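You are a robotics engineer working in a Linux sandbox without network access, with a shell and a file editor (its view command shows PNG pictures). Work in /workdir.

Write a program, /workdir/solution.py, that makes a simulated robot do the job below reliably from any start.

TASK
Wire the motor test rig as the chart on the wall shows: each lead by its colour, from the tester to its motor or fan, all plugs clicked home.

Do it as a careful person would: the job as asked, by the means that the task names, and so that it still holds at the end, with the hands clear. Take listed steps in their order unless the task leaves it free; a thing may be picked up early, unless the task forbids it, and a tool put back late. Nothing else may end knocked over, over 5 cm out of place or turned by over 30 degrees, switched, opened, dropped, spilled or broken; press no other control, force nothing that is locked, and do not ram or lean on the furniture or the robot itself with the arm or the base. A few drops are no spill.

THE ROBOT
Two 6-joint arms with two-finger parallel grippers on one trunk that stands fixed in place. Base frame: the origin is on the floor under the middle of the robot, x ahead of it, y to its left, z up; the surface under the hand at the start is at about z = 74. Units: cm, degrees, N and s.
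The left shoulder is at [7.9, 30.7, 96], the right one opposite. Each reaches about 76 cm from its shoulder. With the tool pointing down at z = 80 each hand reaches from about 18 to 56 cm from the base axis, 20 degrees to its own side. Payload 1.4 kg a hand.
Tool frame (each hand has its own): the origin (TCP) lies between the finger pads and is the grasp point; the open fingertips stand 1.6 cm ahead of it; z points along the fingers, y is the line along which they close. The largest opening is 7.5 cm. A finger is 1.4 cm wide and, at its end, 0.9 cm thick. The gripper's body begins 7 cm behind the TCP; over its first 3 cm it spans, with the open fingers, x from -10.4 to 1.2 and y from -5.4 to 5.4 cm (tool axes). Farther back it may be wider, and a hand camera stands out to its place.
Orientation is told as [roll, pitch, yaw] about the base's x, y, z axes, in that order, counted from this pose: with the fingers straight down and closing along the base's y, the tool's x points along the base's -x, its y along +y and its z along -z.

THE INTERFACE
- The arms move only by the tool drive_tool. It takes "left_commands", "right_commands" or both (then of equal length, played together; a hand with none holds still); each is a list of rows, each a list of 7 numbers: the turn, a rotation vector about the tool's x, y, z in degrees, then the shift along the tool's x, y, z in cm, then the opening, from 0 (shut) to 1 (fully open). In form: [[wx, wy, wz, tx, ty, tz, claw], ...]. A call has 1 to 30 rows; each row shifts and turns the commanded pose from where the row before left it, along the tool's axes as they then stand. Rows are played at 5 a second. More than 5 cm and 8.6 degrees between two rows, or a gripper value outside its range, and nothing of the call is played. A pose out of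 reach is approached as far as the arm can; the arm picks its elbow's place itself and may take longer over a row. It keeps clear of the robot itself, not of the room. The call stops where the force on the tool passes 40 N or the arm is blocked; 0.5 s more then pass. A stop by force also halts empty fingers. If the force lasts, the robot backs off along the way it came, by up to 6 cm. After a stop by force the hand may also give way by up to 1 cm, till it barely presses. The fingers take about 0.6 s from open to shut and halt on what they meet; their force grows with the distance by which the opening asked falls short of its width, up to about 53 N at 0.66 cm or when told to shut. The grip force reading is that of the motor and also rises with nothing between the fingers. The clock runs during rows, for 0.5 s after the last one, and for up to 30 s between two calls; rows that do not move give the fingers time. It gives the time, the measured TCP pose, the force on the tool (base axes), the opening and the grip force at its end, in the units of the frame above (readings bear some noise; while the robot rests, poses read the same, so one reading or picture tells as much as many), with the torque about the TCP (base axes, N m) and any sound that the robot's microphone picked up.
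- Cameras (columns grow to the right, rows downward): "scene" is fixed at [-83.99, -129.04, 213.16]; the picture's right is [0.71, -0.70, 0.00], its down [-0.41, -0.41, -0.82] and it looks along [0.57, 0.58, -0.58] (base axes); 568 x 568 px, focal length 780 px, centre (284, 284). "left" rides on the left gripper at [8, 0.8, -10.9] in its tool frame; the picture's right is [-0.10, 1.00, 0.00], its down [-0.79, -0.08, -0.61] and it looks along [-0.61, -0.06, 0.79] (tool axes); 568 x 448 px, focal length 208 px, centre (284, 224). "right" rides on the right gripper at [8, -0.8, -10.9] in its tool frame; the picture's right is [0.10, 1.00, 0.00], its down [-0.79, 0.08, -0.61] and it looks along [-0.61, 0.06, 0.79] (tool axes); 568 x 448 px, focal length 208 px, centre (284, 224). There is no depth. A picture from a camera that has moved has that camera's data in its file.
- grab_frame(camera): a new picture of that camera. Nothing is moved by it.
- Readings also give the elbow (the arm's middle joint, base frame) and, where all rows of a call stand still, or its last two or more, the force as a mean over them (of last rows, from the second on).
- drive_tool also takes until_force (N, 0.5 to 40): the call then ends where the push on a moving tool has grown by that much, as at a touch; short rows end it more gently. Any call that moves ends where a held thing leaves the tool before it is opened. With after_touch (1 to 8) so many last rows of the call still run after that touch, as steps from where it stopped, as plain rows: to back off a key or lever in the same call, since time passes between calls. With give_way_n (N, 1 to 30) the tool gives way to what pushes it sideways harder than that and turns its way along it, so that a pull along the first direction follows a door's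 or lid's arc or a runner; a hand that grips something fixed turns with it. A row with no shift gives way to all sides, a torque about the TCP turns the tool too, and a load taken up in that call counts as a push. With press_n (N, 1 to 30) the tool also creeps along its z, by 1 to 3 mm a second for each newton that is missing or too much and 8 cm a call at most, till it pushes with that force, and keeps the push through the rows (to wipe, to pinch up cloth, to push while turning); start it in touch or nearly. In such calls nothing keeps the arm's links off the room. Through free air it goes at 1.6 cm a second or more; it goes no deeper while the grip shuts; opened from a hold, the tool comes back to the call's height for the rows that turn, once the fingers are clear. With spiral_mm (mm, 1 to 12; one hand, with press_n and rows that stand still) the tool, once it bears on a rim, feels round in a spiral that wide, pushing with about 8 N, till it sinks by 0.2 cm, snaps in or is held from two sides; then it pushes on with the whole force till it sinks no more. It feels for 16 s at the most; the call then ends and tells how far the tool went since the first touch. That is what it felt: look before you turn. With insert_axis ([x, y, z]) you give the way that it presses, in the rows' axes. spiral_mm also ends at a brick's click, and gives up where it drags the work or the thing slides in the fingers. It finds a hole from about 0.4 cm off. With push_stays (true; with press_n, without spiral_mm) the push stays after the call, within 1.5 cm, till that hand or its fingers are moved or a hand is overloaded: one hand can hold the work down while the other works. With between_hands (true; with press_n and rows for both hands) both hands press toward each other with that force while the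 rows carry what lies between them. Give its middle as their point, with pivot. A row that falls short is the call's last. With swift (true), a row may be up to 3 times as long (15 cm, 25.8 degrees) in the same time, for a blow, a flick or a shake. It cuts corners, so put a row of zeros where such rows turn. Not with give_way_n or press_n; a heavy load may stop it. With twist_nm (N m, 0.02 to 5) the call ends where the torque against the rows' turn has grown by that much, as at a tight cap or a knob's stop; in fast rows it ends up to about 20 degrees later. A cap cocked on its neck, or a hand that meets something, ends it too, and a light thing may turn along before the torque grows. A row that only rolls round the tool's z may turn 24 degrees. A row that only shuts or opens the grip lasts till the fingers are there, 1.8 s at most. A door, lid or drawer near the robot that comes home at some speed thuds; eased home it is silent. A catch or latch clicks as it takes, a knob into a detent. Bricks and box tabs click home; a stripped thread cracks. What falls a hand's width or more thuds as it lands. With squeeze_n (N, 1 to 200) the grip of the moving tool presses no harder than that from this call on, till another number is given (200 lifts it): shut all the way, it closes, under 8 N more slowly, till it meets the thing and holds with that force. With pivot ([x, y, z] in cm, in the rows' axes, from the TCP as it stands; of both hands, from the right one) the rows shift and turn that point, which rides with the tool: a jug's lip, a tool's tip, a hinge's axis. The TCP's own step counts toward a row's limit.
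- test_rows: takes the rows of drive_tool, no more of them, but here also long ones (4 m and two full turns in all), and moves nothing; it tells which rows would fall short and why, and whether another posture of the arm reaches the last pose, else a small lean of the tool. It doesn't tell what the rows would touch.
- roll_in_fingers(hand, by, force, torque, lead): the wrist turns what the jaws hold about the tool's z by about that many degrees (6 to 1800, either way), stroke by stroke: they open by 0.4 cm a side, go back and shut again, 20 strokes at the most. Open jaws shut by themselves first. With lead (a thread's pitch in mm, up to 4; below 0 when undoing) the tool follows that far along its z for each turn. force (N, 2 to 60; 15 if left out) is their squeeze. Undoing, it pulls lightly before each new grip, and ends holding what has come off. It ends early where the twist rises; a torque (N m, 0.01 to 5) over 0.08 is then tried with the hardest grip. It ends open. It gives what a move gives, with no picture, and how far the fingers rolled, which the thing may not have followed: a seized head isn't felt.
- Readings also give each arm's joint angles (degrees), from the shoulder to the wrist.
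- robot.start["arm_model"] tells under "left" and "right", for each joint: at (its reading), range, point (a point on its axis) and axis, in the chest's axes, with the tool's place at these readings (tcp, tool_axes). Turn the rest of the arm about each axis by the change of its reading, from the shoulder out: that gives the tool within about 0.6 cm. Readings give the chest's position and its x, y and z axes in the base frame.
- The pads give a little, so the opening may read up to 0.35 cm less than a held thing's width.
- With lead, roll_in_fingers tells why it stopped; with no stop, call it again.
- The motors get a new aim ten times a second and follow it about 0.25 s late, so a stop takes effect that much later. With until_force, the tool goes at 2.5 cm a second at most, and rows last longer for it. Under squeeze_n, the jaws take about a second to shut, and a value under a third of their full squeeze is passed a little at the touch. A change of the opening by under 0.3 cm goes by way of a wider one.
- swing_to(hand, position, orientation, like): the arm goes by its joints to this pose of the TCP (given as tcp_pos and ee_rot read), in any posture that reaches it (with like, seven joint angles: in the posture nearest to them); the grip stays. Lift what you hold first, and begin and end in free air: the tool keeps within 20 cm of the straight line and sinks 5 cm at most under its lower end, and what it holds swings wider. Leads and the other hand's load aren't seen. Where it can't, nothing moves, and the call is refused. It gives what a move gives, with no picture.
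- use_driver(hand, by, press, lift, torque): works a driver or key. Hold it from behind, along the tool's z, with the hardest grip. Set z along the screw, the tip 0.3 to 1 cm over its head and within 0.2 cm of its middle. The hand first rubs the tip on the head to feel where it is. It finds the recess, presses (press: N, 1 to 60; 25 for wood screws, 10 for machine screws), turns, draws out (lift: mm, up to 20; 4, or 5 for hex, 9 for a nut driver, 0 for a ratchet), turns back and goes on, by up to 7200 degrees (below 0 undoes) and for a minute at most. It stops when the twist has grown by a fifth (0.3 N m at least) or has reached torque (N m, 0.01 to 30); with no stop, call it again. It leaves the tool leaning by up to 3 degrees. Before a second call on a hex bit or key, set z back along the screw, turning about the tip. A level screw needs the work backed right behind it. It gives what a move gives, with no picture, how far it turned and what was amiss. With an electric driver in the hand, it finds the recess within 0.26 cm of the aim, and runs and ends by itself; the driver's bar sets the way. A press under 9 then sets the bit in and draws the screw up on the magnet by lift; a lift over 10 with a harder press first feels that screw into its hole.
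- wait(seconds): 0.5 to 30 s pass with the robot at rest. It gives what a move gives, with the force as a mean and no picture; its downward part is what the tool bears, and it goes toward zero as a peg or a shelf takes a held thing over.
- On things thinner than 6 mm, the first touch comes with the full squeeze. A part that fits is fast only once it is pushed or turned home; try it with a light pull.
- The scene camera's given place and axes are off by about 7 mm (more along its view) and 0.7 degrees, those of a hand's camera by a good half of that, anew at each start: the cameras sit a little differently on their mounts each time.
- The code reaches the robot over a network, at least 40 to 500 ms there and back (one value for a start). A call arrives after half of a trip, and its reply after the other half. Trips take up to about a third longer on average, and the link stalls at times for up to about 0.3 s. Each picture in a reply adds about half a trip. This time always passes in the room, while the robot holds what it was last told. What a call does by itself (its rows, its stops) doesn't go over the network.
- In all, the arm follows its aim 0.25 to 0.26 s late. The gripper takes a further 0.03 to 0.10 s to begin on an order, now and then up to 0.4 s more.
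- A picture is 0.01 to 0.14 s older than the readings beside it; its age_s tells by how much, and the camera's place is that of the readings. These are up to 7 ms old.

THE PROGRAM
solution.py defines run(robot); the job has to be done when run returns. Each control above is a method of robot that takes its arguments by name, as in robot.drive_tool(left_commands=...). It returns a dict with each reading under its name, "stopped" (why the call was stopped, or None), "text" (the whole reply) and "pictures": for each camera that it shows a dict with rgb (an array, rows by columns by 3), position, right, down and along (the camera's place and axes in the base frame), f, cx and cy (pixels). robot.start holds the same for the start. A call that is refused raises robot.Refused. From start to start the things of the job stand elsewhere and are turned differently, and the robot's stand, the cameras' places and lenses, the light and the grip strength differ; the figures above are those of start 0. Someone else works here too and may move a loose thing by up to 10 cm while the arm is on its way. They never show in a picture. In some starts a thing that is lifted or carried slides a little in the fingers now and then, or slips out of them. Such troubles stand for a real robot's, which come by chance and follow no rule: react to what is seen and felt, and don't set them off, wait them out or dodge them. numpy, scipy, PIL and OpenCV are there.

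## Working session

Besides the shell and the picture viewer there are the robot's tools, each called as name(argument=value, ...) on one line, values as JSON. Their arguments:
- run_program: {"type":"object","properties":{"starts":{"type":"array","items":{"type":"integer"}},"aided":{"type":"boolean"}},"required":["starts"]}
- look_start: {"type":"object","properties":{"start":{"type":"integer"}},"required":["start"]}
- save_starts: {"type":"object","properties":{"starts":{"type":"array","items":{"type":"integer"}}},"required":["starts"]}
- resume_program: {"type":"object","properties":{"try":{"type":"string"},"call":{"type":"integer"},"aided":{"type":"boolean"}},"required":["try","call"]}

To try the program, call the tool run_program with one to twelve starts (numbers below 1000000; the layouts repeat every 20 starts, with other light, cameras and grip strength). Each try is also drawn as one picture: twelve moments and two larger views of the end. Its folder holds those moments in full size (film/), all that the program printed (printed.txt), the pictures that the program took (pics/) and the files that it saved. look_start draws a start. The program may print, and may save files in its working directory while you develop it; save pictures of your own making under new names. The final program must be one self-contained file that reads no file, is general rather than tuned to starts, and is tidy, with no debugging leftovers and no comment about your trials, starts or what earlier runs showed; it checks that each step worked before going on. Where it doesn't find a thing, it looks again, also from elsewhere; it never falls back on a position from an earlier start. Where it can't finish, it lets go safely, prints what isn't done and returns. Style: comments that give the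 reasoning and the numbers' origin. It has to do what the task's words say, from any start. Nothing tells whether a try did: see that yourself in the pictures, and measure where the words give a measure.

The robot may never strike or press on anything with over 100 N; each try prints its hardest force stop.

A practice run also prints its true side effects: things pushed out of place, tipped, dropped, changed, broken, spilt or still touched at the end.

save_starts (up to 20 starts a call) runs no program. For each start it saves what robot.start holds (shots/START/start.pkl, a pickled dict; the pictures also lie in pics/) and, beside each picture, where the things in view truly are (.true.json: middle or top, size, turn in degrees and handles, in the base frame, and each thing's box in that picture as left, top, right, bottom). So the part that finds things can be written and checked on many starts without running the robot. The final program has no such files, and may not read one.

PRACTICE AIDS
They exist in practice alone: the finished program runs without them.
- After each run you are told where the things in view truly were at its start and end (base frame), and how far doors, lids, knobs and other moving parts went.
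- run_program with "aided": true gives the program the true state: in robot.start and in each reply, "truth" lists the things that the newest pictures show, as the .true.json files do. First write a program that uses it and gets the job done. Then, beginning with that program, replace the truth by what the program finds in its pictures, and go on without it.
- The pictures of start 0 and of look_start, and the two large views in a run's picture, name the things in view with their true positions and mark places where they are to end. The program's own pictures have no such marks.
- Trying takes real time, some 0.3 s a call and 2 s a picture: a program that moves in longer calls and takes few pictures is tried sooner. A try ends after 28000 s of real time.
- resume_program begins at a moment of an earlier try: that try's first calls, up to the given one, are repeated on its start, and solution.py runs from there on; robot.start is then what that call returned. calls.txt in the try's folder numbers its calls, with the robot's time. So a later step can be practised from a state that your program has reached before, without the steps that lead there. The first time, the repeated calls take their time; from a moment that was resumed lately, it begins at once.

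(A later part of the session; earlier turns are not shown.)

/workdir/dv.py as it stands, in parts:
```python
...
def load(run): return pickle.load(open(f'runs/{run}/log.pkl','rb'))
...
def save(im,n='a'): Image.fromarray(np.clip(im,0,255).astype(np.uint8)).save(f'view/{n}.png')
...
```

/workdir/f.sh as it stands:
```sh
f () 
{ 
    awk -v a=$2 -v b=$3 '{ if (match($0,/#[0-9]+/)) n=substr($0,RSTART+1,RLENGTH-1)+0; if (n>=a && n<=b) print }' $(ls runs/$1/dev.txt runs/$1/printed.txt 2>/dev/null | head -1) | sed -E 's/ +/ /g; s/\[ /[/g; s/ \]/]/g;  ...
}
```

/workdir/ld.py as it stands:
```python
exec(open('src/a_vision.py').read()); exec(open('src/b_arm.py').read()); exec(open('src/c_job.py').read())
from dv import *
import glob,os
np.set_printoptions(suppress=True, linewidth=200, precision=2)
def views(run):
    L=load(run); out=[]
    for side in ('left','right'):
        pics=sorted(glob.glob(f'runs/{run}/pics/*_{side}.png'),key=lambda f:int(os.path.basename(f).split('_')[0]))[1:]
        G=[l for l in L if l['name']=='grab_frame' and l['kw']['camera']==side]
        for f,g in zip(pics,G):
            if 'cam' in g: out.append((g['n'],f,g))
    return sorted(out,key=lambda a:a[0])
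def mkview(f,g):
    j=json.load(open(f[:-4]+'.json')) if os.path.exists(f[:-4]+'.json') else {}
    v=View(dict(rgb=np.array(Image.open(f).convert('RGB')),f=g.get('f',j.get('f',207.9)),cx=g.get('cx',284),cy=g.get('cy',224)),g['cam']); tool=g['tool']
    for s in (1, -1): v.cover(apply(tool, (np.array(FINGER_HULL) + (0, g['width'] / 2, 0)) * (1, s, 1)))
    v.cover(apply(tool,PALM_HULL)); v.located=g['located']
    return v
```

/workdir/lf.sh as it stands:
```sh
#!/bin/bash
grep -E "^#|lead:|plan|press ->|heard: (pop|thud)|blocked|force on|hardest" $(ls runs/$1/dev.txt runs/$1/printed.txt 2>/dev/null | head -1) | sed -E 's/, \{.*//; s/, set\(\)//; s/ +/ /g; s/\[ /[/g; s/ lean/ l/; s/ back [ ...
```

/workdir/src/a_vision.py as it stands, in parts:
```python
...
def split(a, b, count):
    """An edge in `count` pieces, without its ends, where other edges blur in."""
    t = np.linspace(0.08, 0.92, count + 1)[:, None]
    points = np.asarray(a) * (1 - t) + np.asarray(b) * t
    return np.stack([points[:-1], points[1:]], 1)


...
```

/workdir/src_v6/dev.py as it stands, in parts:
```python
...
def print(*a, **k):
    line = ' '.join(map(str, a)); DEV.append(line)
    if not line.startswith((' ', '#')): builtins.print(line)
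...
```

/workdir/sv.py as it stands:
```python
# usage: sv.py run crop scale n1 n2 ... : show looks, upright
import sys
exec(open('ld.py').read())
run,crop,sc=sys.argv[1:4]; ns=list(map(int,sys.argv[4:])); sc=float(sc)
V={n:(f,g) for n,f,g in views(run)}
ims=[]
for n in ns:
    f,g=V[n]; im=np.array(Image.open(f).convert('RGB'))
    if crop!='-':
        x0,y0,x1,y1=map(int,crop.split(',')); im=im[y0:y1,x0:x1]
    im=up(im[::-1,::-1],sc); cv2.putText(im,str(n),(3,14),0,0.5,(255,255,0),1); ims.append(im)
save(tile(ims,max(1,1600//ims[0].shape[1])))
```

```bash
cd /workdir; grep -E "thud|pop|leant|force on|blocked|stopped|reach" runs/022_*/dev.txt | cut -c6-190; grep -h "seated.*'load', 'FAN'" runs/022_start12[67]/dev.txt; python3 ps.py 022 | grep -v "fails y0/y1 \[\]"; n=$(grep "seated.*'load', 'FAN'" runs/022_start127/dev.txt | grep -oE "#[0-9]+" | tr -d '#'); m=$(grep "seated.*'load', 'FAN'" runs/022_start126/dev.txt | grep -oE "#[0-9]+" | tr -d '#'); python3 sv.py 022_start127 100,60,468,260 2.1 $n; cp view/a.png view/b.png; python3 sv.py 022_start126 100,60,468,260 2.1 $m; python3 -c "
from PIL import Image
a,b=Image.open('view/b.png'),Image.open('view/a.png'); w=min(a.width,780); c=Image.new('RGB',(2*w,a.height)); c.paste(a.crop((0,0,w,a.height)),(0,0)); c.paste(b.crop((0,0,w,a.height)),(w,0)); c.save('view/a.png')"
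```

```text
022_start122/dev.txt:   #238  stopped in row 11 (right hand): the arm was blocked (hand on something outside); the commanded pose is now the measured one
022_start122/dev.txt:   #252  stopped in row 10 (right hand): the arm was blocked (hand on something outside); the commanded pose is now the measured one
022_start122/dev.txt:   #266  stopped in row 8 (right hand): the arm was blocked; the commanded pose is now the measured one
022_start122/dev.txt:   #280  stopped in row 8 (right hand): the arm was blocked; the commanded pose is now the measured one
022_start122/dev.txt:   #543  heard: pop
022_start123/dev.txt:   #291  right hand out of reach, approached as far as the arm can: row 5 (row 5: the arm would meet the robot's body; short by 0.5 cm and 0.0 degrees)
022_start123/dev.txt:blue lead: the hand was stopped on its way
022_start127/dev.txt:   #137  stopped in row 12 (right hand): the arm was blocked; the commanded pose is now the measured one
022_start132/dev.txt:   #138  stopped in row 6 (right hand): the arm was blocked; the commanded pose is now the measured one
022_start132/dev.txt:   #273  heard: thud | stopped in row 8 (left hand): the held thing left the tool; the commanded pose is now the measured one
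022_start133/dev.txt:   #231  stopped in row 10 (right hand): the arm was blocked (hand on something outside); the commanded pose is now the measured one
022_start133/dev.txt:   #245  stopped in row 9 (right hand): the arm was blocked (hand on something outside); the commanded pose is now the measured one
022_start133/dev.txt:   #259  stopped in row 8 (right hand): the arm was blocked; the commanded pose is now the measured one
022_start133/dev.txt:   #273  stopped in row 8 (right hand): the arm was blocked; the commanded pose is now the measured one
022_start153/dev.txt:   #467  heard: thud
  #457 seated -> (('load', 'FAN'), True, True, [(-0.1, 0.66, 0.88), (-0.29, 0.5, 0.8)])
  #484 seated -> (('load', 'FAN'), True, True, [(-0.07, 0.55, 0.84), (-0.42, 0.34, 0.7)])
l ('tester', 'X') first ok 11/12 seated y [-0.17 -0.25 -0.05  0.   -0.15  0.01 -0.04 -0.19 -0.04  0.04  0.1   0.02] fails y0/y1 [(-0.03, -0.18, 0.1)]
r ('tester', 'Z') first ok 12/13 seated y [ 0.21  0.1   0.13  0.17  0.26  0.2   0.09  0.2  -0.03  0.13  0.22  0.13] fails y0/y1 [(0.05, -2.3, -7.0)]
r ('tester', 'E') first ok 5/6 seated y [ 0.19  0.2   0.    0.01  0.09 -0.02] fails y0/y1 [(0.04, -0.09, 0.8)]
r ('load', 'E') first ok 12/14 seated y [ 0.18  0.06  0.02 -0.08 -0.09  0.06 -0.02  0.07 -0.02  0.    0.07  0.    0.07] fails y0/y1 [(-0.02, -0.07, 0.9), (0.28, 0.12, 0.6), (0.42, 0.39, 0.6), (-0.07, -0.3, 0.5), (0.02, -0.14, -0.1)]
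r ('load', 'FAN') first ok 10/13 seated y [ 0.01 -0.14 -0.09 -0.1  -0.11  0.1   0.1  -0.14 -0.02  0.04 -0.01 -0.02] fails y0/y1 [(-0.01, -0.12, 0.2), (-0.01, 0.05, 0.5), (0.05, 0.03, 1.1), (-0.1, -0.09, 0.6), (0.26, 0.18, 0.7), (-0.41, -0.27, 0.7)]
l y0 -0.05 0.09 y1 -0.07 0.08 z1 0.02 held y -0.01 yaw 0.02
r y0 0.03 0.09 y1 0.06 0.1 z1 0.06 held y 0.02 yaw -0.04
```

View /workdir/view/a.png

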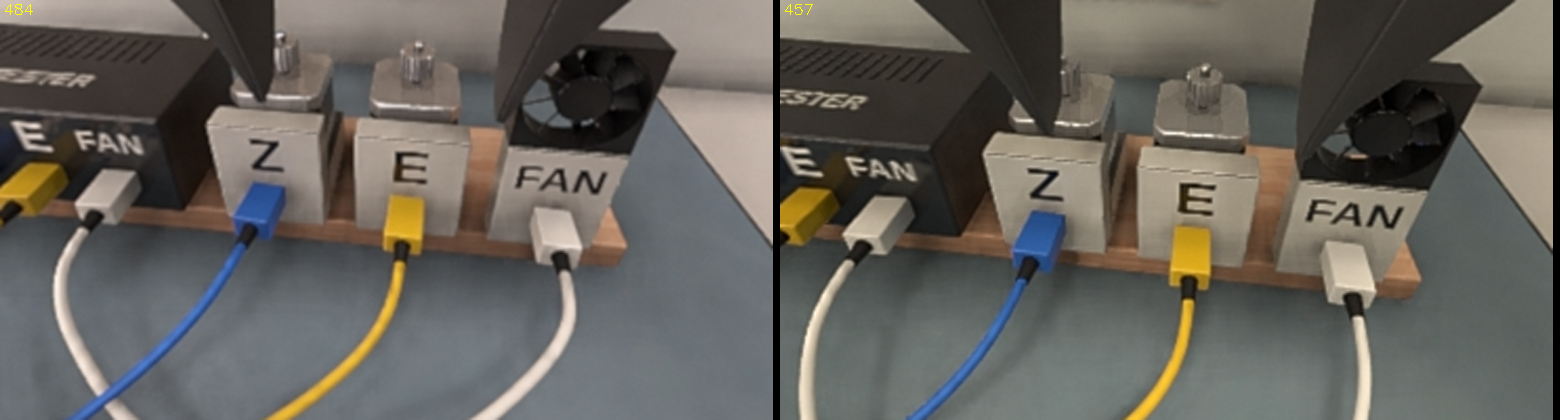

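```bash
cd /workdir; . ./f.sh; f 022_start153 445 485 | grep -vE "follow|ways" | cut -c1-200; echo; f 022_start122 515 560 | grep -vE "follow|ways|seated.*True, True" | cut -c1-200; echo; f 022_start132 128 142 | cut -c1-200;  f 022_start132 258 285 | grep -vE "follow|ways"| cut -c1-200; echo;  f 022_start123 278 295 | grep -vE "ways"| cut -c1-200
```

```text
 #446 look l NOT LOCATED tool [-12.13 19.13 -0.16] [-0.2 9.3 -59.9] corr [-0.09 0.04 -0.09] [0.4 0.4 -0.1]
 #451 survey -> 1 views r(-6,38,12 s0.6) r(-4,34,20 s0.6) g(-11,17,-8 s0.6) g(-13,29,11 s0.6)
 #451 plan -> ('green', None) caught awkward 0s
#452 t712 shift <left green [-10.9 17.23 -3.75] [-1.6 -1.6 -7.7] s0.62 lean 0 back 0.2 turn 0> 14.78
 #456 look l NOT LOCATED tool [-11.16 17.33 0.04] [0.2 -0.1 -7.7] corr [0.03 -0.06 -0.05] [-0.1 0.1 0.]
 #458 look l NOT LOCATED tool [-11.2 17.36 -1.88] [-0.1 0.1 -7.5] corr [-0.01 -0.02 0.01] [-0.1 0.1 0.]
 #460 pick -> held [0.04 0. -0.32] [0. -0.1 0.] width 1.43
 #461 arc -> top 6 end [-8.8 14.2 -3.24] [-0.3 0.2 -60.]
 #467 heard: thud
 #468 survey -> 1 views r(-4,34,20 s0.6) r(-6,38,11 s0.6) g(-13,29,25 s0.7) g(-9,15,-4 s0.7)
 #468 plan -> ('green', None) caught awkward 0s
#469 t734 shift <left green [-9.27 14.51 -3.81] [-1.7 -1.6 -4.1] s0.67 lean 20 back -0.1 turn 0> 14.78
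 #477 pick -> held [0. 0. -0.3] [0. 0.3 0.] width 1.46
 #478 arc -> top 5 end [-7.2 14.2 -3.24] [0.3 0.2 -60.]
 #485 survey -> 1 views r(-4,34,21 s0.6) r(-6,38,12 s0.6) g(-13,29,25 s0.7) g(-7,15,-10 s0.6)
 #485 plan -> ('green', None) caught awkward 0s

 #519 survey -> 5 views 
 #519 plan -> ('yellow', None) caught awkward y 0s
 #530 look r ok tool [-15.99 -2.87 11.82] [-0. -7.7 -2.8] corr [-0.04 0.06 -0.41] [-0.8 0.8 0.2]
 #533 look l ok tool [-18.85 29.58 12.92] [-1.1 4.8 -2.5] corr [0.35 -0.38 0.02] [-0.5 -0.4 0.1]
 #535 survey -> 7 views y(1,-27,-6 s0.3)
#537 t894 tug <right yellow [-7.59 -16.81 -3.45] [0. 0. -39.7] s0.00 lean 30 back 0.7 turn 0> [-5.39 4.47 0.]
 #543 heard: pop
 #545 tug -> 2.37
#545 t906 inspect
 #555 survey -> 1 views y(-5,-17,-23 s0.3)
 #555 plan -> ('yellow', None) caught awkward 0s
#556 t925 plug_in <right yellow [-5.49 -17.09 -3.55] [2.2 3.9 -23.1] s0.27 lean 50.0 back 1.9 turn 0> ('load', 'E')

 #129 check_hold -> held [0.08 -0. 0.03] [-0.6 -0.5 0.] plug [-3.14 -27.81 0.17] [-0.2 0.2 0.2] 
 #131 check_hold -> held [0.07 -0. 0.03] [-0.4 -0.6 0.] plug [-2.42 -27.88 0.43] [0.2 -0.4 0.] 
 #138 stopped in row 6 (right hand): the arm was blocked; the commanded pose is now the measured one
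 #139 press -> False tip [0.49 -27.82 -0.08]
 #141 check_hold -> held [0.07 0. 0.05] [-0.3 -0.9 -0.] plug [-2.32 -27.97 1.22] [-0.2 -4.2 -0.2] 
 #262 survey -> 2 views r(-8,34,26 s0.5) r(-11,39,27 s0.4) g(-7,27,-16 s0.6) g(-9,22,-16 s0.6) y(-4,6,9 s0.6) y(-5,11,10 s0.6)
 #262 plan -> ('yellow', None) caught gr_ awkward 0s
#263 t467 plug_in <left yellow [-4.09 6.12 -3.32] [-1.3 -2.3 9.2] s0.60 lean 50.0 back 1.9 turn 0> ('tester', 'E')
 #271 pick -> held [-0.05 0. 0.06] [0. -0.2 0.] width 1.47
 #272 arc -> top 13 end [-4.1 -3.7 2.] [0. 0. 0.]
 #273 heard: thud | stopped in row 8 (left hand): the held thing left the tool; the commanded pose is now the measured one
yellow lead: the plug slipped out
 #277 look l ok tool [-13.81 20.56 12.67] [3.6 -4.5 -1.] corr [-0.04 -0.14 0.36] [-0.2 -0.4 0.5]
 #279 survey -> 2 views r(-9,34,26 s0.5) r(-11,39,27 s0.4) g(-9,22,-16 s0.6) g(-7,27,-16 s0.6) y(-4,4,4 s0.6) y(-5,11,10 s0.6)
 #279 plan -> ('yellow', None) caught gr_ awkward 0s
#280 t490 shift <left yellow [-4.79 11.32 -3.28] [-2.6 -2.6 10.4] s0.56 lean 20 back 0.5 turn 0> 11.319276377270286

 #278 check_hold -> held [0.01 0.01 0.09] [-0.1 -0.3 -0.] plug [-3.97 -0.33 2.27] [-1.2 -0.7 -0.] 
 #280 check_hold -> held [0.01 0.01 0.09] [-0.1 -0.3 -0.1] plug [-3.09 0.1 0.24] [-0. 0. 0.2] 
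 #282 check_hold -> held [0.01 0.01 0.08] [-0.2 -0.3 -0.] plug [-2.67 0.04 0.27] [0.1 -0.1 0.2] 
 #290 press -> False tip [-7.03 -2.3 -4.04]
 #291 right hand out of reach, approached as far as the arm can: row 5 (row 5: the arm would meet the robot's body; short by 0.5 cm and 0.0 degrees)
blue lead: the hand was stopped on its way
 #292 arc -> top 13 end [-8.8 -2.7 -2.76] [-7.2 21.5 0.]
```

```bash
cd /workdir; python3 - <<'E'
import pickle,numpy as np
np.set_printoptions(suppress=True,precision=2,linewidth=200)
L=pickle.load(open('runs/022_start123/log.pkl','rb'))
for e in L:
    if 281<=e['n']<=291 and e['name']=='drive_tool':
        c=np.array(e['kw']['right_commands']); r=e['r']
        print(e['n'],len(c),c[:,:6].sum(0),r['right_tcp_pos'],r['right_ee_rot'],r['right_wrist_force'],r['right_joint angles'],r['stopped'],r.get('heard'),[l[:200] for l in r['text'].split('\n') if not l.startswith(('left_','right_','chest','t:'))])
E
./lf.sh 022_start122 | grep -i yellow | grep -v PLAN; . ./f.sh; f 022_start122 268 330 | grep -vE "follow|ways" | cut -c1-220
```

```text
281 1 [ 0.14 -0.08  0.13 -0.33 -0.09  0.38] [41.11, -7.72, 80.55] [8.1, -51.6, -7.8] [-1.1, -0.9, 1.1] [40.8, 24.3, 0.0, 134.3, -23.8, 119.2, 32.2] None None ["right joints allow a turn about the tool's z of: [80.0, -150.0]"]
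283 1 [ 0.21  0.04  0.03 -0.22 -0.03  0.31] [41.56, -7.69, 80.43] [8.0, -51.6, -8.1] [-1.5, -1.1, 0.7] [40.4, 25.1, 0.0, 133.2, -23.5, 119.2, 32.2] None None ["right joints allow a turn about the tool's z of: [80.0, -150.0]"]
284 8 [-0.16  0.03 -0.18 -0.6  -0.12  0.68] [42.15, -8.02, 80.44] [7.4, -51.1, -7.2] [-3.5, -0.9, 1.5] [39.2, 25.4, 0.0, 132.3, -22.8, 118.0, 31.0] None None ["right joints allow a turn about the tool's z of: [80.0, -150.0]"]
285 7 [-0.1  -3.36  1.98 -1.87  0.36  0.58] [42.36, -8.14, 80.33] [6.7, -50.4, -6.7] [-9.0, -0.2, 0.6] [38.7, 25.8, 0.0, 131.4, -21.6, 117.6, 30.8] None None ["right joints allow a turn about the tool's z of: [80.0, -150.0]"]
286 7 [-0.07 -3.33  2.03 -1.82  0.37  0.38] [42.51, -8.21, 80.35] [6.9, -50.0, -6.9] [-13.2, 0.3, 2.1] [38.4, 25.8, 0.0, 130.9, -20.9, 117.2, 30.9] None None ["right joints allow a turn about the tool's z of: [80.0, -150.0]"]
287 9 [-0.05 -4.41  2.77 -2.41  0.49  0.53] [42.72, -8.3, 80.55] [7.4, -49.3, -7.4] [-19.3, -1.4, -0.2] [37.7, 25.4, 0.0, 130.3, -19.6, 116.2, 31.0] None None ["right joints allow a turn about the tool's z of: [80.0, -150.0]"]
288 9 [ 0.01 -4.37  2.85 -2.39  0.49  0.57] [42.91, -8.38, 80.76] [8.1, -49.2, -8.3] [-19.7, 0.4, -3.5] [37.4, 25.1, 0.0, 130.1, -19.2, 116.0, 31.3] None None ["right joints allow a turn about the tool's z of: [80.0, -150.0]"]
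289 9 [ 0.06 -4.34  2.92 -2.37  0.5   0.61] [43.11, -8.5, 80.89] [7.9, -48.8, -8.5] [-29.4, 1.9, 1.4] [37.0, 25.1, 0.0, 129.3, -17.9, 115.8, 31.5] None None ["right joints allow a turn about the tool's z of: [80.0, -150.0]"]
290 19 [  0.21  19.78 -12.58  10.64  -2.31  -2.54] [35.45, -10.27, 77.05] [-1.9, -35.1, 6.7] [1.0, 0.0, 9.8] [39.9, 23.3, 0.0, 135.4, -8.2, 110.0, 28.4] None None ["right joints allow a turn about the tool's z of: [90.0, -150.0]"]
291 5 [ 0.    0.17  0.25  1.34  0.18 -2.36] [31.85, -10.92, 77.3] [-3.3, -30.7, 8.2] [0.9, 0.8, 0.1] [42.6, 19.2, 0.0, 138.4, -2.0, 109.6, 31.0] None None ["right hand out of reach, approached as far as the arm can: row 5 (row 5: the arm would meet the robot's body; short by 0.5 cm and 0.0 degrees)", "right joints allow a turn about the tool's z of: [0.0, -160.0]"]
  #162 plug_in <right yellow [-4 5 -3] [-2 -1 20 ] l 50> ('tester', 'E') no OK
  #213 plug_in <right yellow [-6 10 -3] [-2 -1 43] l 50> ('load', 'E') { #238 stopped in row 11 (right hand): the arm was blocked (hand on something outside); the commanded pose is n} no { #252 stopped in row 10 (right hand): the arm was blocked (hand on something outside); the commanded pose is n} no { #266 stopped in row 8 (right hand): the arm was blocked; the commanded pose is now the measured one} no { #280 stopped in row 8 (right hand): the arm was blocked; the commanded pose is now the measured one} no !! the plug didn't click home
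  #298 plug_in <right yellow [-7 -20 -3] [3 2 -55] l 50> ('load', 'E') OK
  #537 tug <right yellow [-7 -16 -3] [0 0 -39] l 30> [-5 4 0 ] { #543 heard: pop}
  #556 plug_in <right yellow [-5 -17 -3] [2 3 -23] l 50> ('load', 'E') OK
 #269 check_hold -> held [-0.1 0.01 -0.07] [-0. -0.4 -0.] plug [-2.5 -21.49 1.21] [1.1 -4.3 -0.8] 
 #271 check_hold -> held [-0.09 0.01 -0.05] [0.1 -0. -0.] plug [-3.05 -21.42 0.57] [0.1 0.4 -0.] 
 #273 check_hold -> held [-0.09 0. 0.01] [-0.6 0.8 0.1] plug [-2.66 -21.39 0.55] [-0.7 0.9 0.2] 
 #280 stopped in row 8 (right hand): the arm was blocked; the commanded pose is now the measured one
 #281 press -> False tip [0.54 -21.61 -0.19]
yellow lead: the plug didn't click home
 #283 arc -> top 13 end [-8.8 -20.9 -2.79] [0.3 -3.7 0.]
 #296 survey -> 3 views r(-11,32,-16 s0.5) r(-8,41,-10 s0.4) g(-9,22,-29 s0.4) g(-6,27,-26 s0.4) y(-8,-21,-56 s0.3) w(-9,-34,9 s0.4) w(-11,-26,26 s0.3)
 #296 plan -> ('yellow', None) caught gr_ awkward 0s
#298 t519 plug_in <right yellow [-7.93 -20.78 -3.84] [3.2 2.5 -55.9] s0.31 lean 50.0 back 1.9 turn 0> ('load', 'E')
 #306 pick -> held [-0.06 0. -0.03] [0. 0.2 0.] width 1.47
 #307 arc -> top 10 end [-4.1 -21.31 2.] [0. 0. 0.]
 #309 check_hold -> held [-0.1 0.03 -0.23] [0.2 -0.5 -0.2] plug [-4.25 -21.44 1.87] [0. -0.8 -0.] 
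 #311 check_hold -> held [-0.07 0.02 -0.03] [-0.1 0.8 -0.1] plug [-3.1 -21.32 0.46] [-0.4 1.2 0.4] 
 #313 check_hold -> held [-0.07 0.02 -0.03] [-0.1 0.8 -0.1] plug [-2.59 -21.35 0.3] [-0.2 0.1 -0.] 
 #318 heard: snap
 #319 press -> True tip [0.88 -21.13 -0.03]
 #329 survey -> 3 views r(-8,41,-9 s0.4) r(-11,32,-19 s0.4) g(-9,22,-28 s0.5) g(-7,26,-24 s0.5) w(-9,-34,9 s0.4) w(-11,-26,24 s0.3)
 #329 plan -> ('green', None) caught awkward 0s
```

```bash
cd /workdir; . ./f.sh; f 022_start122 495 555 | grep -E "seated|inspect|survey|heard" | cut -c1-200; n=$(grep "seated.*'load', 'E'" runs/022_start122/dev.txt | grep -oE "#[0-9]+" | tr -d '#'); echo $n; python3 sv.py 022_start122 100,60,468,260 2.1 $n; python3 - <<'E'
import pickle,numpy as np
np.set_printoptions(suppress=True,precision=2,linewidth=200)
L=pickle.load(open('runs/022_start123/log.pkl','rb'))
for e in L:
    if 285<=e['n']<=290: print(e['n'],repr(e['r']['text'][-420:]), [k for k in e['r'] if not k.startswith(('left','right'))])
E
```

```text
 #497 heard: snap
 #500 survey -> 0 views 
#500 t834 inspect
 #503 seated -> (('load', 'X'), True, True, [(0.03, 0.48, 0.94), (-0.59, 0.32, 0.74)])
 #503 seated -> (('load', 'Y'), True, True, [(-0.05, 0.49, 0.98), (-0.1, 0.45, 0.98)])
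 #505 seated -> (('tester', 'FAN'), True, True, [(0.02, 0.52, 0.94), (-0.49, 0.34, 0.76)])
 #505 seated -> (('tester', 'X'), True, True, [(0.04, 0.53, 0.97), (-0.54, 0.35, 0.78)])
 #505 seated -> (('tester', 'Y'), True, True, [(0.03, 0.53, 0.98), (-0.54, 0.35, 0.85)])
 #505 seated -> (('tester', 'E'), True, True, [(-0.12, 0.49, 0.95), (-0.25, 0.43, 0.91)])
 #505 seated -> (('tester', 'Z'), True, True, [(-0.04, 0.48, 0.97), (-0.56, 0.32, 0.83)])
 #508 seated -> (('load', 'Z'), True, True, [(-0.15, 0.49, 0.96), (-0.17, 0.48, 0.96)])
 #508 seated -> (('load', 'E'), False, True, [(0.01, 0.34, 0.86), (-0.62, 0.6, 0.89)])
 #508 seated -> (('load', 'FAN'), True, True, [(-0.13, 0.59, 0.9), (-0.65, 0.33, 0.7)])
 #519 survey -> 5 views 
 #535 survey -> 7 views y(1,-27,-6 s0.3)
 #543 heard: pop
#545 t906 inspect
 #548 seated -> (('load', 'X'), True, True, [(0.03, 0.5, 0.93), (-0.59, 0.36, 0.74)])
 #548 seated -> (('load', 'Y'), True, True, [(-0.05, 0.49, 0.98), (-0.62, 0.31, 0.84)])
 #550 seated -> (('tester', 'FAN'), True, True, [(0.02, 0.52, 0.94), (-0.4, 0.33, 0.78)])
 #550 seated -> (('tester', 'X'), True, True, [(0.05, 0.53, 0.96), (-0.57, 0.35, 0.77)])
 #550 seated -> (('tester', 'Y'), True, True, [(0.02, 0.52, 0.98), (-0.5, 0.24, 0.86)])
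 #550 seated -> (('tester', 'E'), True, True, [(-0.12, 0.49, 0.95), (-0.32, 0.45, 0.9)])
 #550 seated -> (('tester', 'Z'), True, True, [(-0.03, 0.45, 0.96), (-0.58, 0.32, 0.79)])
 #553 seated -> (('load', 'Z'), True, True, [(-0.13, 0.5, 0.96), (-0.14, 0.5, 0.96)])
 #553 seated -> (('load', 'FAN'), True, True, [(-0.12, 0.6, 0.89), (-0.43, 0.39, 0.77)])
 #555 survey -> 1 views y(-5,-17,-23 s0.3)
508 588
285 "ght_ee_rot: [6.7, -50.4, -6.7]\nright_wrist_force: [-9.0, -0.2, 0.6]\nright_ft_torque: [0.01, -0.01, -0.07]\nright_width: 1.46\nright_grasp_force: 51.1\nright_joint angles: [38.7, 25.8, 0.0, 131.4, -21.6, 117.6, 30.8]\nright_elbow: [16.41, -21.49, 119.77]\nright joints allow a turn about the tool's z of: [80.0, -150.0]\nchest position: [-0.01, 0.0, 95.99]\nchest axes: [[1.0, 0.0, 0.0002], [0.0, 1.0, 0.0], [-0.0002, 0.0, 1.0]]" ['stopped', 'text', 't', 'chest position', 'chest axes']
286 "ght_ee_rot: [6.9, -50.0, -6.9]\nright_wrist_force: [-13.2, 0.3, 2.1]\nright_ft_torque: [-0.06, 0.15, -0.08]\nright_width: 1.46\nright_grasp_force: 51.5\nright_joint angles: [38.4, 25.8, 0.0, 130.9, -20.9, 117.2, 30.9]\nright_elbow: [16.52, -21.58, 119.95]\nright joints allow a turn about the tool's z of: [80.0, -150.0]\nchest position: [-0.02, 0.0, 95.99]\nchest axes: [[1.0, 0.0, 0.0003], [0.0, 1.0, 0.0], [-0.0003, 0.0, 1.0]]" ['stopped', 'text', 't', 'chest position', 'chest axes']
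287 "ght_ee_rot: [7.4, -49.3, -7.4]\nright_wrist_force: [-19.3, -1.4, -0.2]\nright_ft_torque: [0.0, 0.24, -0.08]\nright_width: 1.46\nright_grasp_force: 51.4\nright_joint angles: [37.7, 25.4, 0.0, 130.3, -19.6, 116.2, 31.0]\nright_elbow: [16.53, -21.69, 119.77]\nright joints allow a turn about the tool's z of: [80.0, -150.0]\nchest position: [-0.02, 0.0, 95.99]\nchest axes: [[1.0, 0.0, 0.0003], [0.0, 1.0, 0.0], [-0.0003, 0.0, 1.0]]" ['stopped', 'text', 't', 'chest position', 'chest axes']
288 "ght_ee_rot: [8.1, -49.2, -8.3]\nright_wrist_force: [-19.7, 0.4, -3.5]\nright_ft_torque: [-0.01, 0.39, -0.05]\nright_width: 1.46\nright_grasp_force: 51.2\nright_joint angles: [37.4, 25.1, 0.0, 130.1, -19.2, 116.0, 31.3]\nright_elbow: [16.53, -22.1, 119.75]\nright joints allow a turn about the tool's z of: [80.0, -150.0]\nchest position: [-0.03, 0.0, 95.99]\nchest axes: [[1.0, 0.0, 0.0005], [0.0, 1.0, 0.0], [-0.0005, 0.0, 1.0]]" ['stopped', 'text', 't', 'chest position', 'chest axes']
289 "ht_ee_rot: [7.9, -48.8, -8.5]\nright_wrist_force: [-29.4, 1.9, 1.4]\nright_ft_torque: [-0.02, 0.44, -0.08]\nright_width: 1.46\nright_grasp_force: 50.9\nright_joint angles: [37.0, 25.1, 0.0, 129.3, -17.9, 115.8, 31.5]\nright_elbow: [16.52, -22.11, 120.06]\nright joints allow a turn about the tool's z of: [80.0, -150.0]\nchest position: [-0.05, -0.0, 95.99]\nchest axes: [[1.0, 0.0, 0.0007], [0.0, 1.0, 0.0], [-0.0007, 0.0, 1.0]]" ['stopped', 'text', 't', 'chest position', 'chest axes']
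290 "\nright_ee_rot: [-1.9, -35.1, 6.7]\nright_wrist_force: [1.0, 0.0, 9.8]\nright_ft_torque: [0.03, -0.22, -0.05]\nright_width: 1.46\nright_grasp_force: 50.7\nright_joint angles: [39.9, 23.3, 0.0, 135.4, -8.2, 110.0, 28.4]\nright_elbow: [15.43, -21.91, 120.23]\nright joints allow a turn about the tool's z of: [90.0, -150.0]\nchest position: [-0.0, -0.0, 95.99]\nchest axes: [[1.0, 0.0, 0.0001], [0.0, 1.0, 0.0], [-0.0001, 0.0, 1.0]]" ['stopped', 'text', 't', 'chest position', 'chest axes']
```

View /workdir/view/a.png

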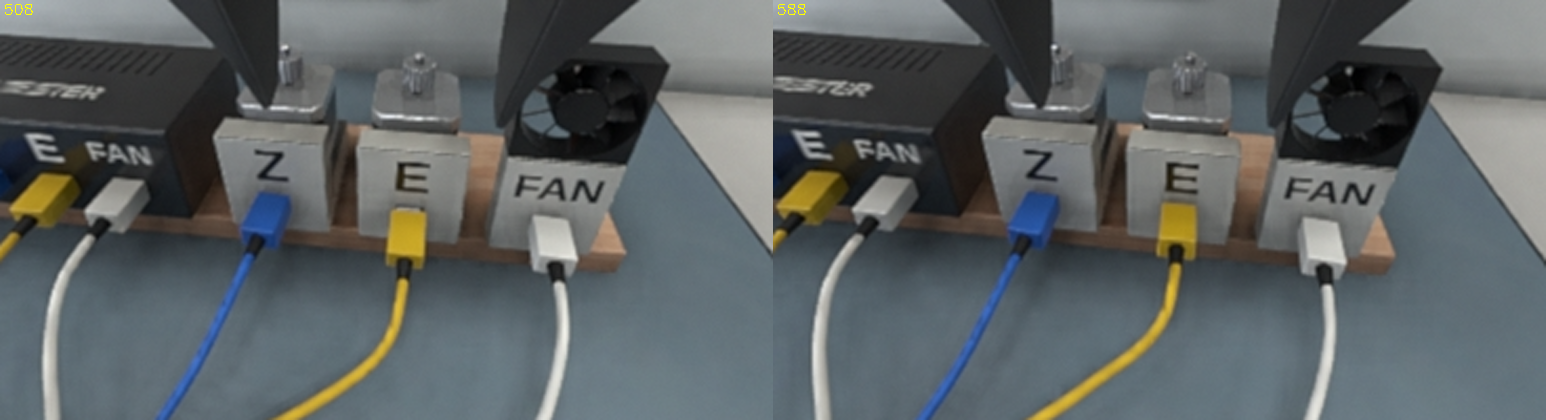

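```bash
cd /workdir; cat > pl.py <<'E'
import sys,re,glob,pickle,numpy as np
from collections import Counter
np.set_printoptions(suppress=True,precision=1,linewidth=200)
C=Counter()
for r in sys.argv[1:]:
  for d in sorted(glob.glob(f'runs/{r}_start*')):
    L={e['n']:e for e in pickle.load(open(d+'/log.pkl','rb'))}
    for l in open(d+'/dev.txt'):
        m=re.search(r"#(\d+) check_hold",l)
        if m: n0=int(m[1])
        m=re.search(r"#(\d+) press -> (\w+) tip \[(.*?)\]",l)
        if m:
            n=int(m[1]); calls=[L[k] for k in range(n0+2,n+1)]; side='left' if 'left_commands' in calls[0]['kw'] else 'right'
            level=len(calls)-2; stop=any(c['r']['stopped'] for c in calls)
            back=np.array(calls[-1]['kw'][side+'_commands'])[:,:6].sum(0)
            F=[c['r'][side+'_wrist_force'][0] for c in calls]
            C[m[2],level,stop]+=1
            tip=float(m[3].split()[0])
            if level>=4 or tip<-0.3: print(d[5:],n,side[0],m[2],level,'stop'*stop,'back %.1f cm %.0f deg'%(np.linalg.norm(back[3:]),np.linalg.norm(back[:3])),'tip',tip,np.array(F))
print(sorted(C.items()))
E
python3 pl.py 020 021 022 | cut -c1-150 | awk 'NR<=200' | grep -vE "True 4 " | tail -62
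```

```text
020_start20 391 l False 5 stop back 1.1 cm 6 deg tip 0.41 [ -3.4  -8.2 -10.1 -16.1 -23.6  -0.3  -6.9]
020_start20 508 r False 5 stop back 0.3 cm 4 deg tip 0.86 [ -1.   -3.9  -6.7  -7.2 -10.7   2.2  -4.6]
020_start20 522 r False 5 stop back 1.5 cm 1 deg tip 0.84 [-1.2 -6.4 -6.4 -3.7 -5.9  2.8 -1.9]
020_start20 536 r False 5 stop back 0.6 cm 3 deg tip 0.68 [ -0.2  -6.1  -9.5 -16.9 -20.5  -0.4  -1. ]
020_start20 550 r False 5 stop back 0.9 cm 2 deg tip 0.72 [ -1.   -5.5  -9.6 -13.8 -19.2  -0.4  -0.1]
020_start37 300 r False 5 stop back 0.2 cm 3 deg tip 0.74 [ -3.9 -10.5  -5.3 -15.6 -19.7  -1.1   0.7]
021_start100 423 r False 5  back 11.2 cm 21 deg tip 0.93 [ -1.1  -5.5  -9.6 -16.2 -18.6 -31.8  -0.8]
021_start100 437 r False 5  back 11.2 cm 21 deg tip 0.93 [ -2.3  -5.3  -6.2 -17.6 -20.1 -27.8   4.2]
021_start100 451 r False 5  back 11.2 cm 21 deg tip 0.93 [ -2.3  -0.8  -8.6 -15.5 -26.9 -33.9   0.9]
021_start100 464 r False 4  back 8.7 cm 17 deg tip 0.63 [ -0.4  -5.6 -10.9 -16.7 -27.2  -0.2]
021_start108 227 r False 5 stop back 0.3 cm 4 deg tip 0.78 [ -2.6  -3.8  -9.3 -12.3 -20.6  -0.3  -5.9]
021_start108 241 r False 5 stop back 1.0 cm 2 deg tip 0.55 [ -5.1  -0.1  -4.8  -7.2 -13.4  -1.   -0.9]
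021_start108 255 r False 5 stop back 0.5 cm 2 deg tip 0.45 [ -0.7  -3.3 -10.8 -17.8 -23.4   0.6  -0.6]
021_start108 269 r False 5 stop back 0.8 cm 2 deg tip 0.51 [ -1.1  -9.2 -10.3 -16.2 -20.6   0.8  -1.4]
021_start108 624 r False 5  back 10.9 cm 22 deg tip 0.56 [ -1.8  -8.3  -9.  -17.  -19.7 -25.7   0.2]
021_start108 638 r False 5  back 10.9 cm 22 deg tip 0.64 [ -0.1  -4.1  -6.4 -15.1 -20.4 -24.8  -1.2]
021_start108 652 r False 5  back 10.8 cm 22 deg tip 0.59 [ -0.1  -5.7 -12.9 -14.9 -19.  -24.1   0.3]
021_start108 666 r False 5  back 10.9 cm 22 deg tip 0.57 [ -0.8  -4.9  -8.1 -15.7 -19.7 -24.9  -2.1]
021_start115 252 r False 4 stop back 0.9 cm 5 deg tip 0.57 [ -6.5 -21.3 -15.8 -23.9   0.3 -17.9]
021_start115 265 r False 4 stop back 0.7 cm 2 deg tip 0.36 [ -9.5  -7.9 -10.7 -11.5   0.6  -2.3]
021_start115 278 r False 4 stop back 0.6 cm 3 deg tip 0.28 [ -2.4  -5.  -10.6 -15.5   0.4  -2.3]
021_start115 291 r False 4 stop back 1.0 cm 2 deg tip 0.35 [ -0.7   0.  -10.4 -16.6  -0.3  -7.6]
021_start115 335 r False 5 stop back 0.5 cm 3 deg tip 1.02 [ -0.9  -4.2  -6.1  -6.8 -12.8   2.4   1.2]
021_start115 349 r False 5 stop back 1.3 cm 1 deg tip 0.94 [ -6.1  -5.5  -9.3 -13.4 -10.4   4.9   8.7]
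021_start115 363 r False 5 stop back 1.4 cm 1 deg tip 0.95 [ -1.2  -3.7 -15.1 -19.9 -11.7   2.2   7.5]
021_start115 377 r False 5 stop back 0.2 cm 4 deg tip 0.6 [ -1.5  -4.4  -9.  -18.5 -26.9  -0.6  -2.5]
022_start122 185 r False 5  back 11.4 cm 24 deg tip 0.76 [ -2.   -6.1  -8.6 -14.  -16.6 -22.3  -6.2]
022_start122 239 r False 5 stop back 0.4 cm 4 deg tip 0.9 [ -2.7  -8.1  -5.2  -7.9 -10.7  -2.3  -5.7]
022_start122 253 r False 5 stop back 1.2 cm 1 deg tip 0.59 [-5.4 -2.8 -5.9 -7.  -9.1 -1.   1. ]
022_start122 267 r False 5 stop back 0.7 cm 2 deg tip 0.62 [ -1.4  -6.5  -8.  -13.2 -17.6   0.5   0.5]
022_start122 281 r False 5 stop back 1.0 cm 2 deg tip 0.54 [ -0.2  -4.3 -11.7 -16.6 -23.   -0.5  -1.2]
022_start123 290 r False 5  back 11.2 cm 23 deg tip -7.03 [ -3.5  -9.  -13.2 -19.3 -19.7 -29.4   1. ]
022_start127 138 r False 4 stop back 1.5 cm 7 deg tip 0.25 [ -5.5  -7.4 -11.7 -21.2  -0.4  -7.4]
022_start132 139 r False 5 stop back 1.2 cm 6 deg tip 0.49 [ -2.7  -8.2 -12.1 -17.7 -22.5  -0.4  -6.6]
022_start133 232 r False 5 stop back 0.3 cm 4 deg tip 1.07 [ -0.6  -8.6  -9.9 -12.4 -19.5  -2.   -5.2]
022_start133 246 r False 5 stop back 1.2 cm 1 deg tip 0.58 [ -0.9  -7.   -7.6  -9.7 -11.1  -0.7   0.8]
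022_start133 260 r False 5 stop back 0.4 cm 2 deg tip 0.72 [ -0.3  -6.1 -12.6 -12.6 -22.    0.2  -1.2]
022_start133 274 r False 5 stop back 0.6 cm 2 deg tip 0.74 [ -0.1  -6.9 -14.  -19.9 -26.   -0.5  -0.1]
[(('False', 1, False), 1), (('False', 3, False), 4), (('False', 4, False), 1), (('False', 4, True), 5), (('False', 5, False), 9), (('False', 5, True),
```

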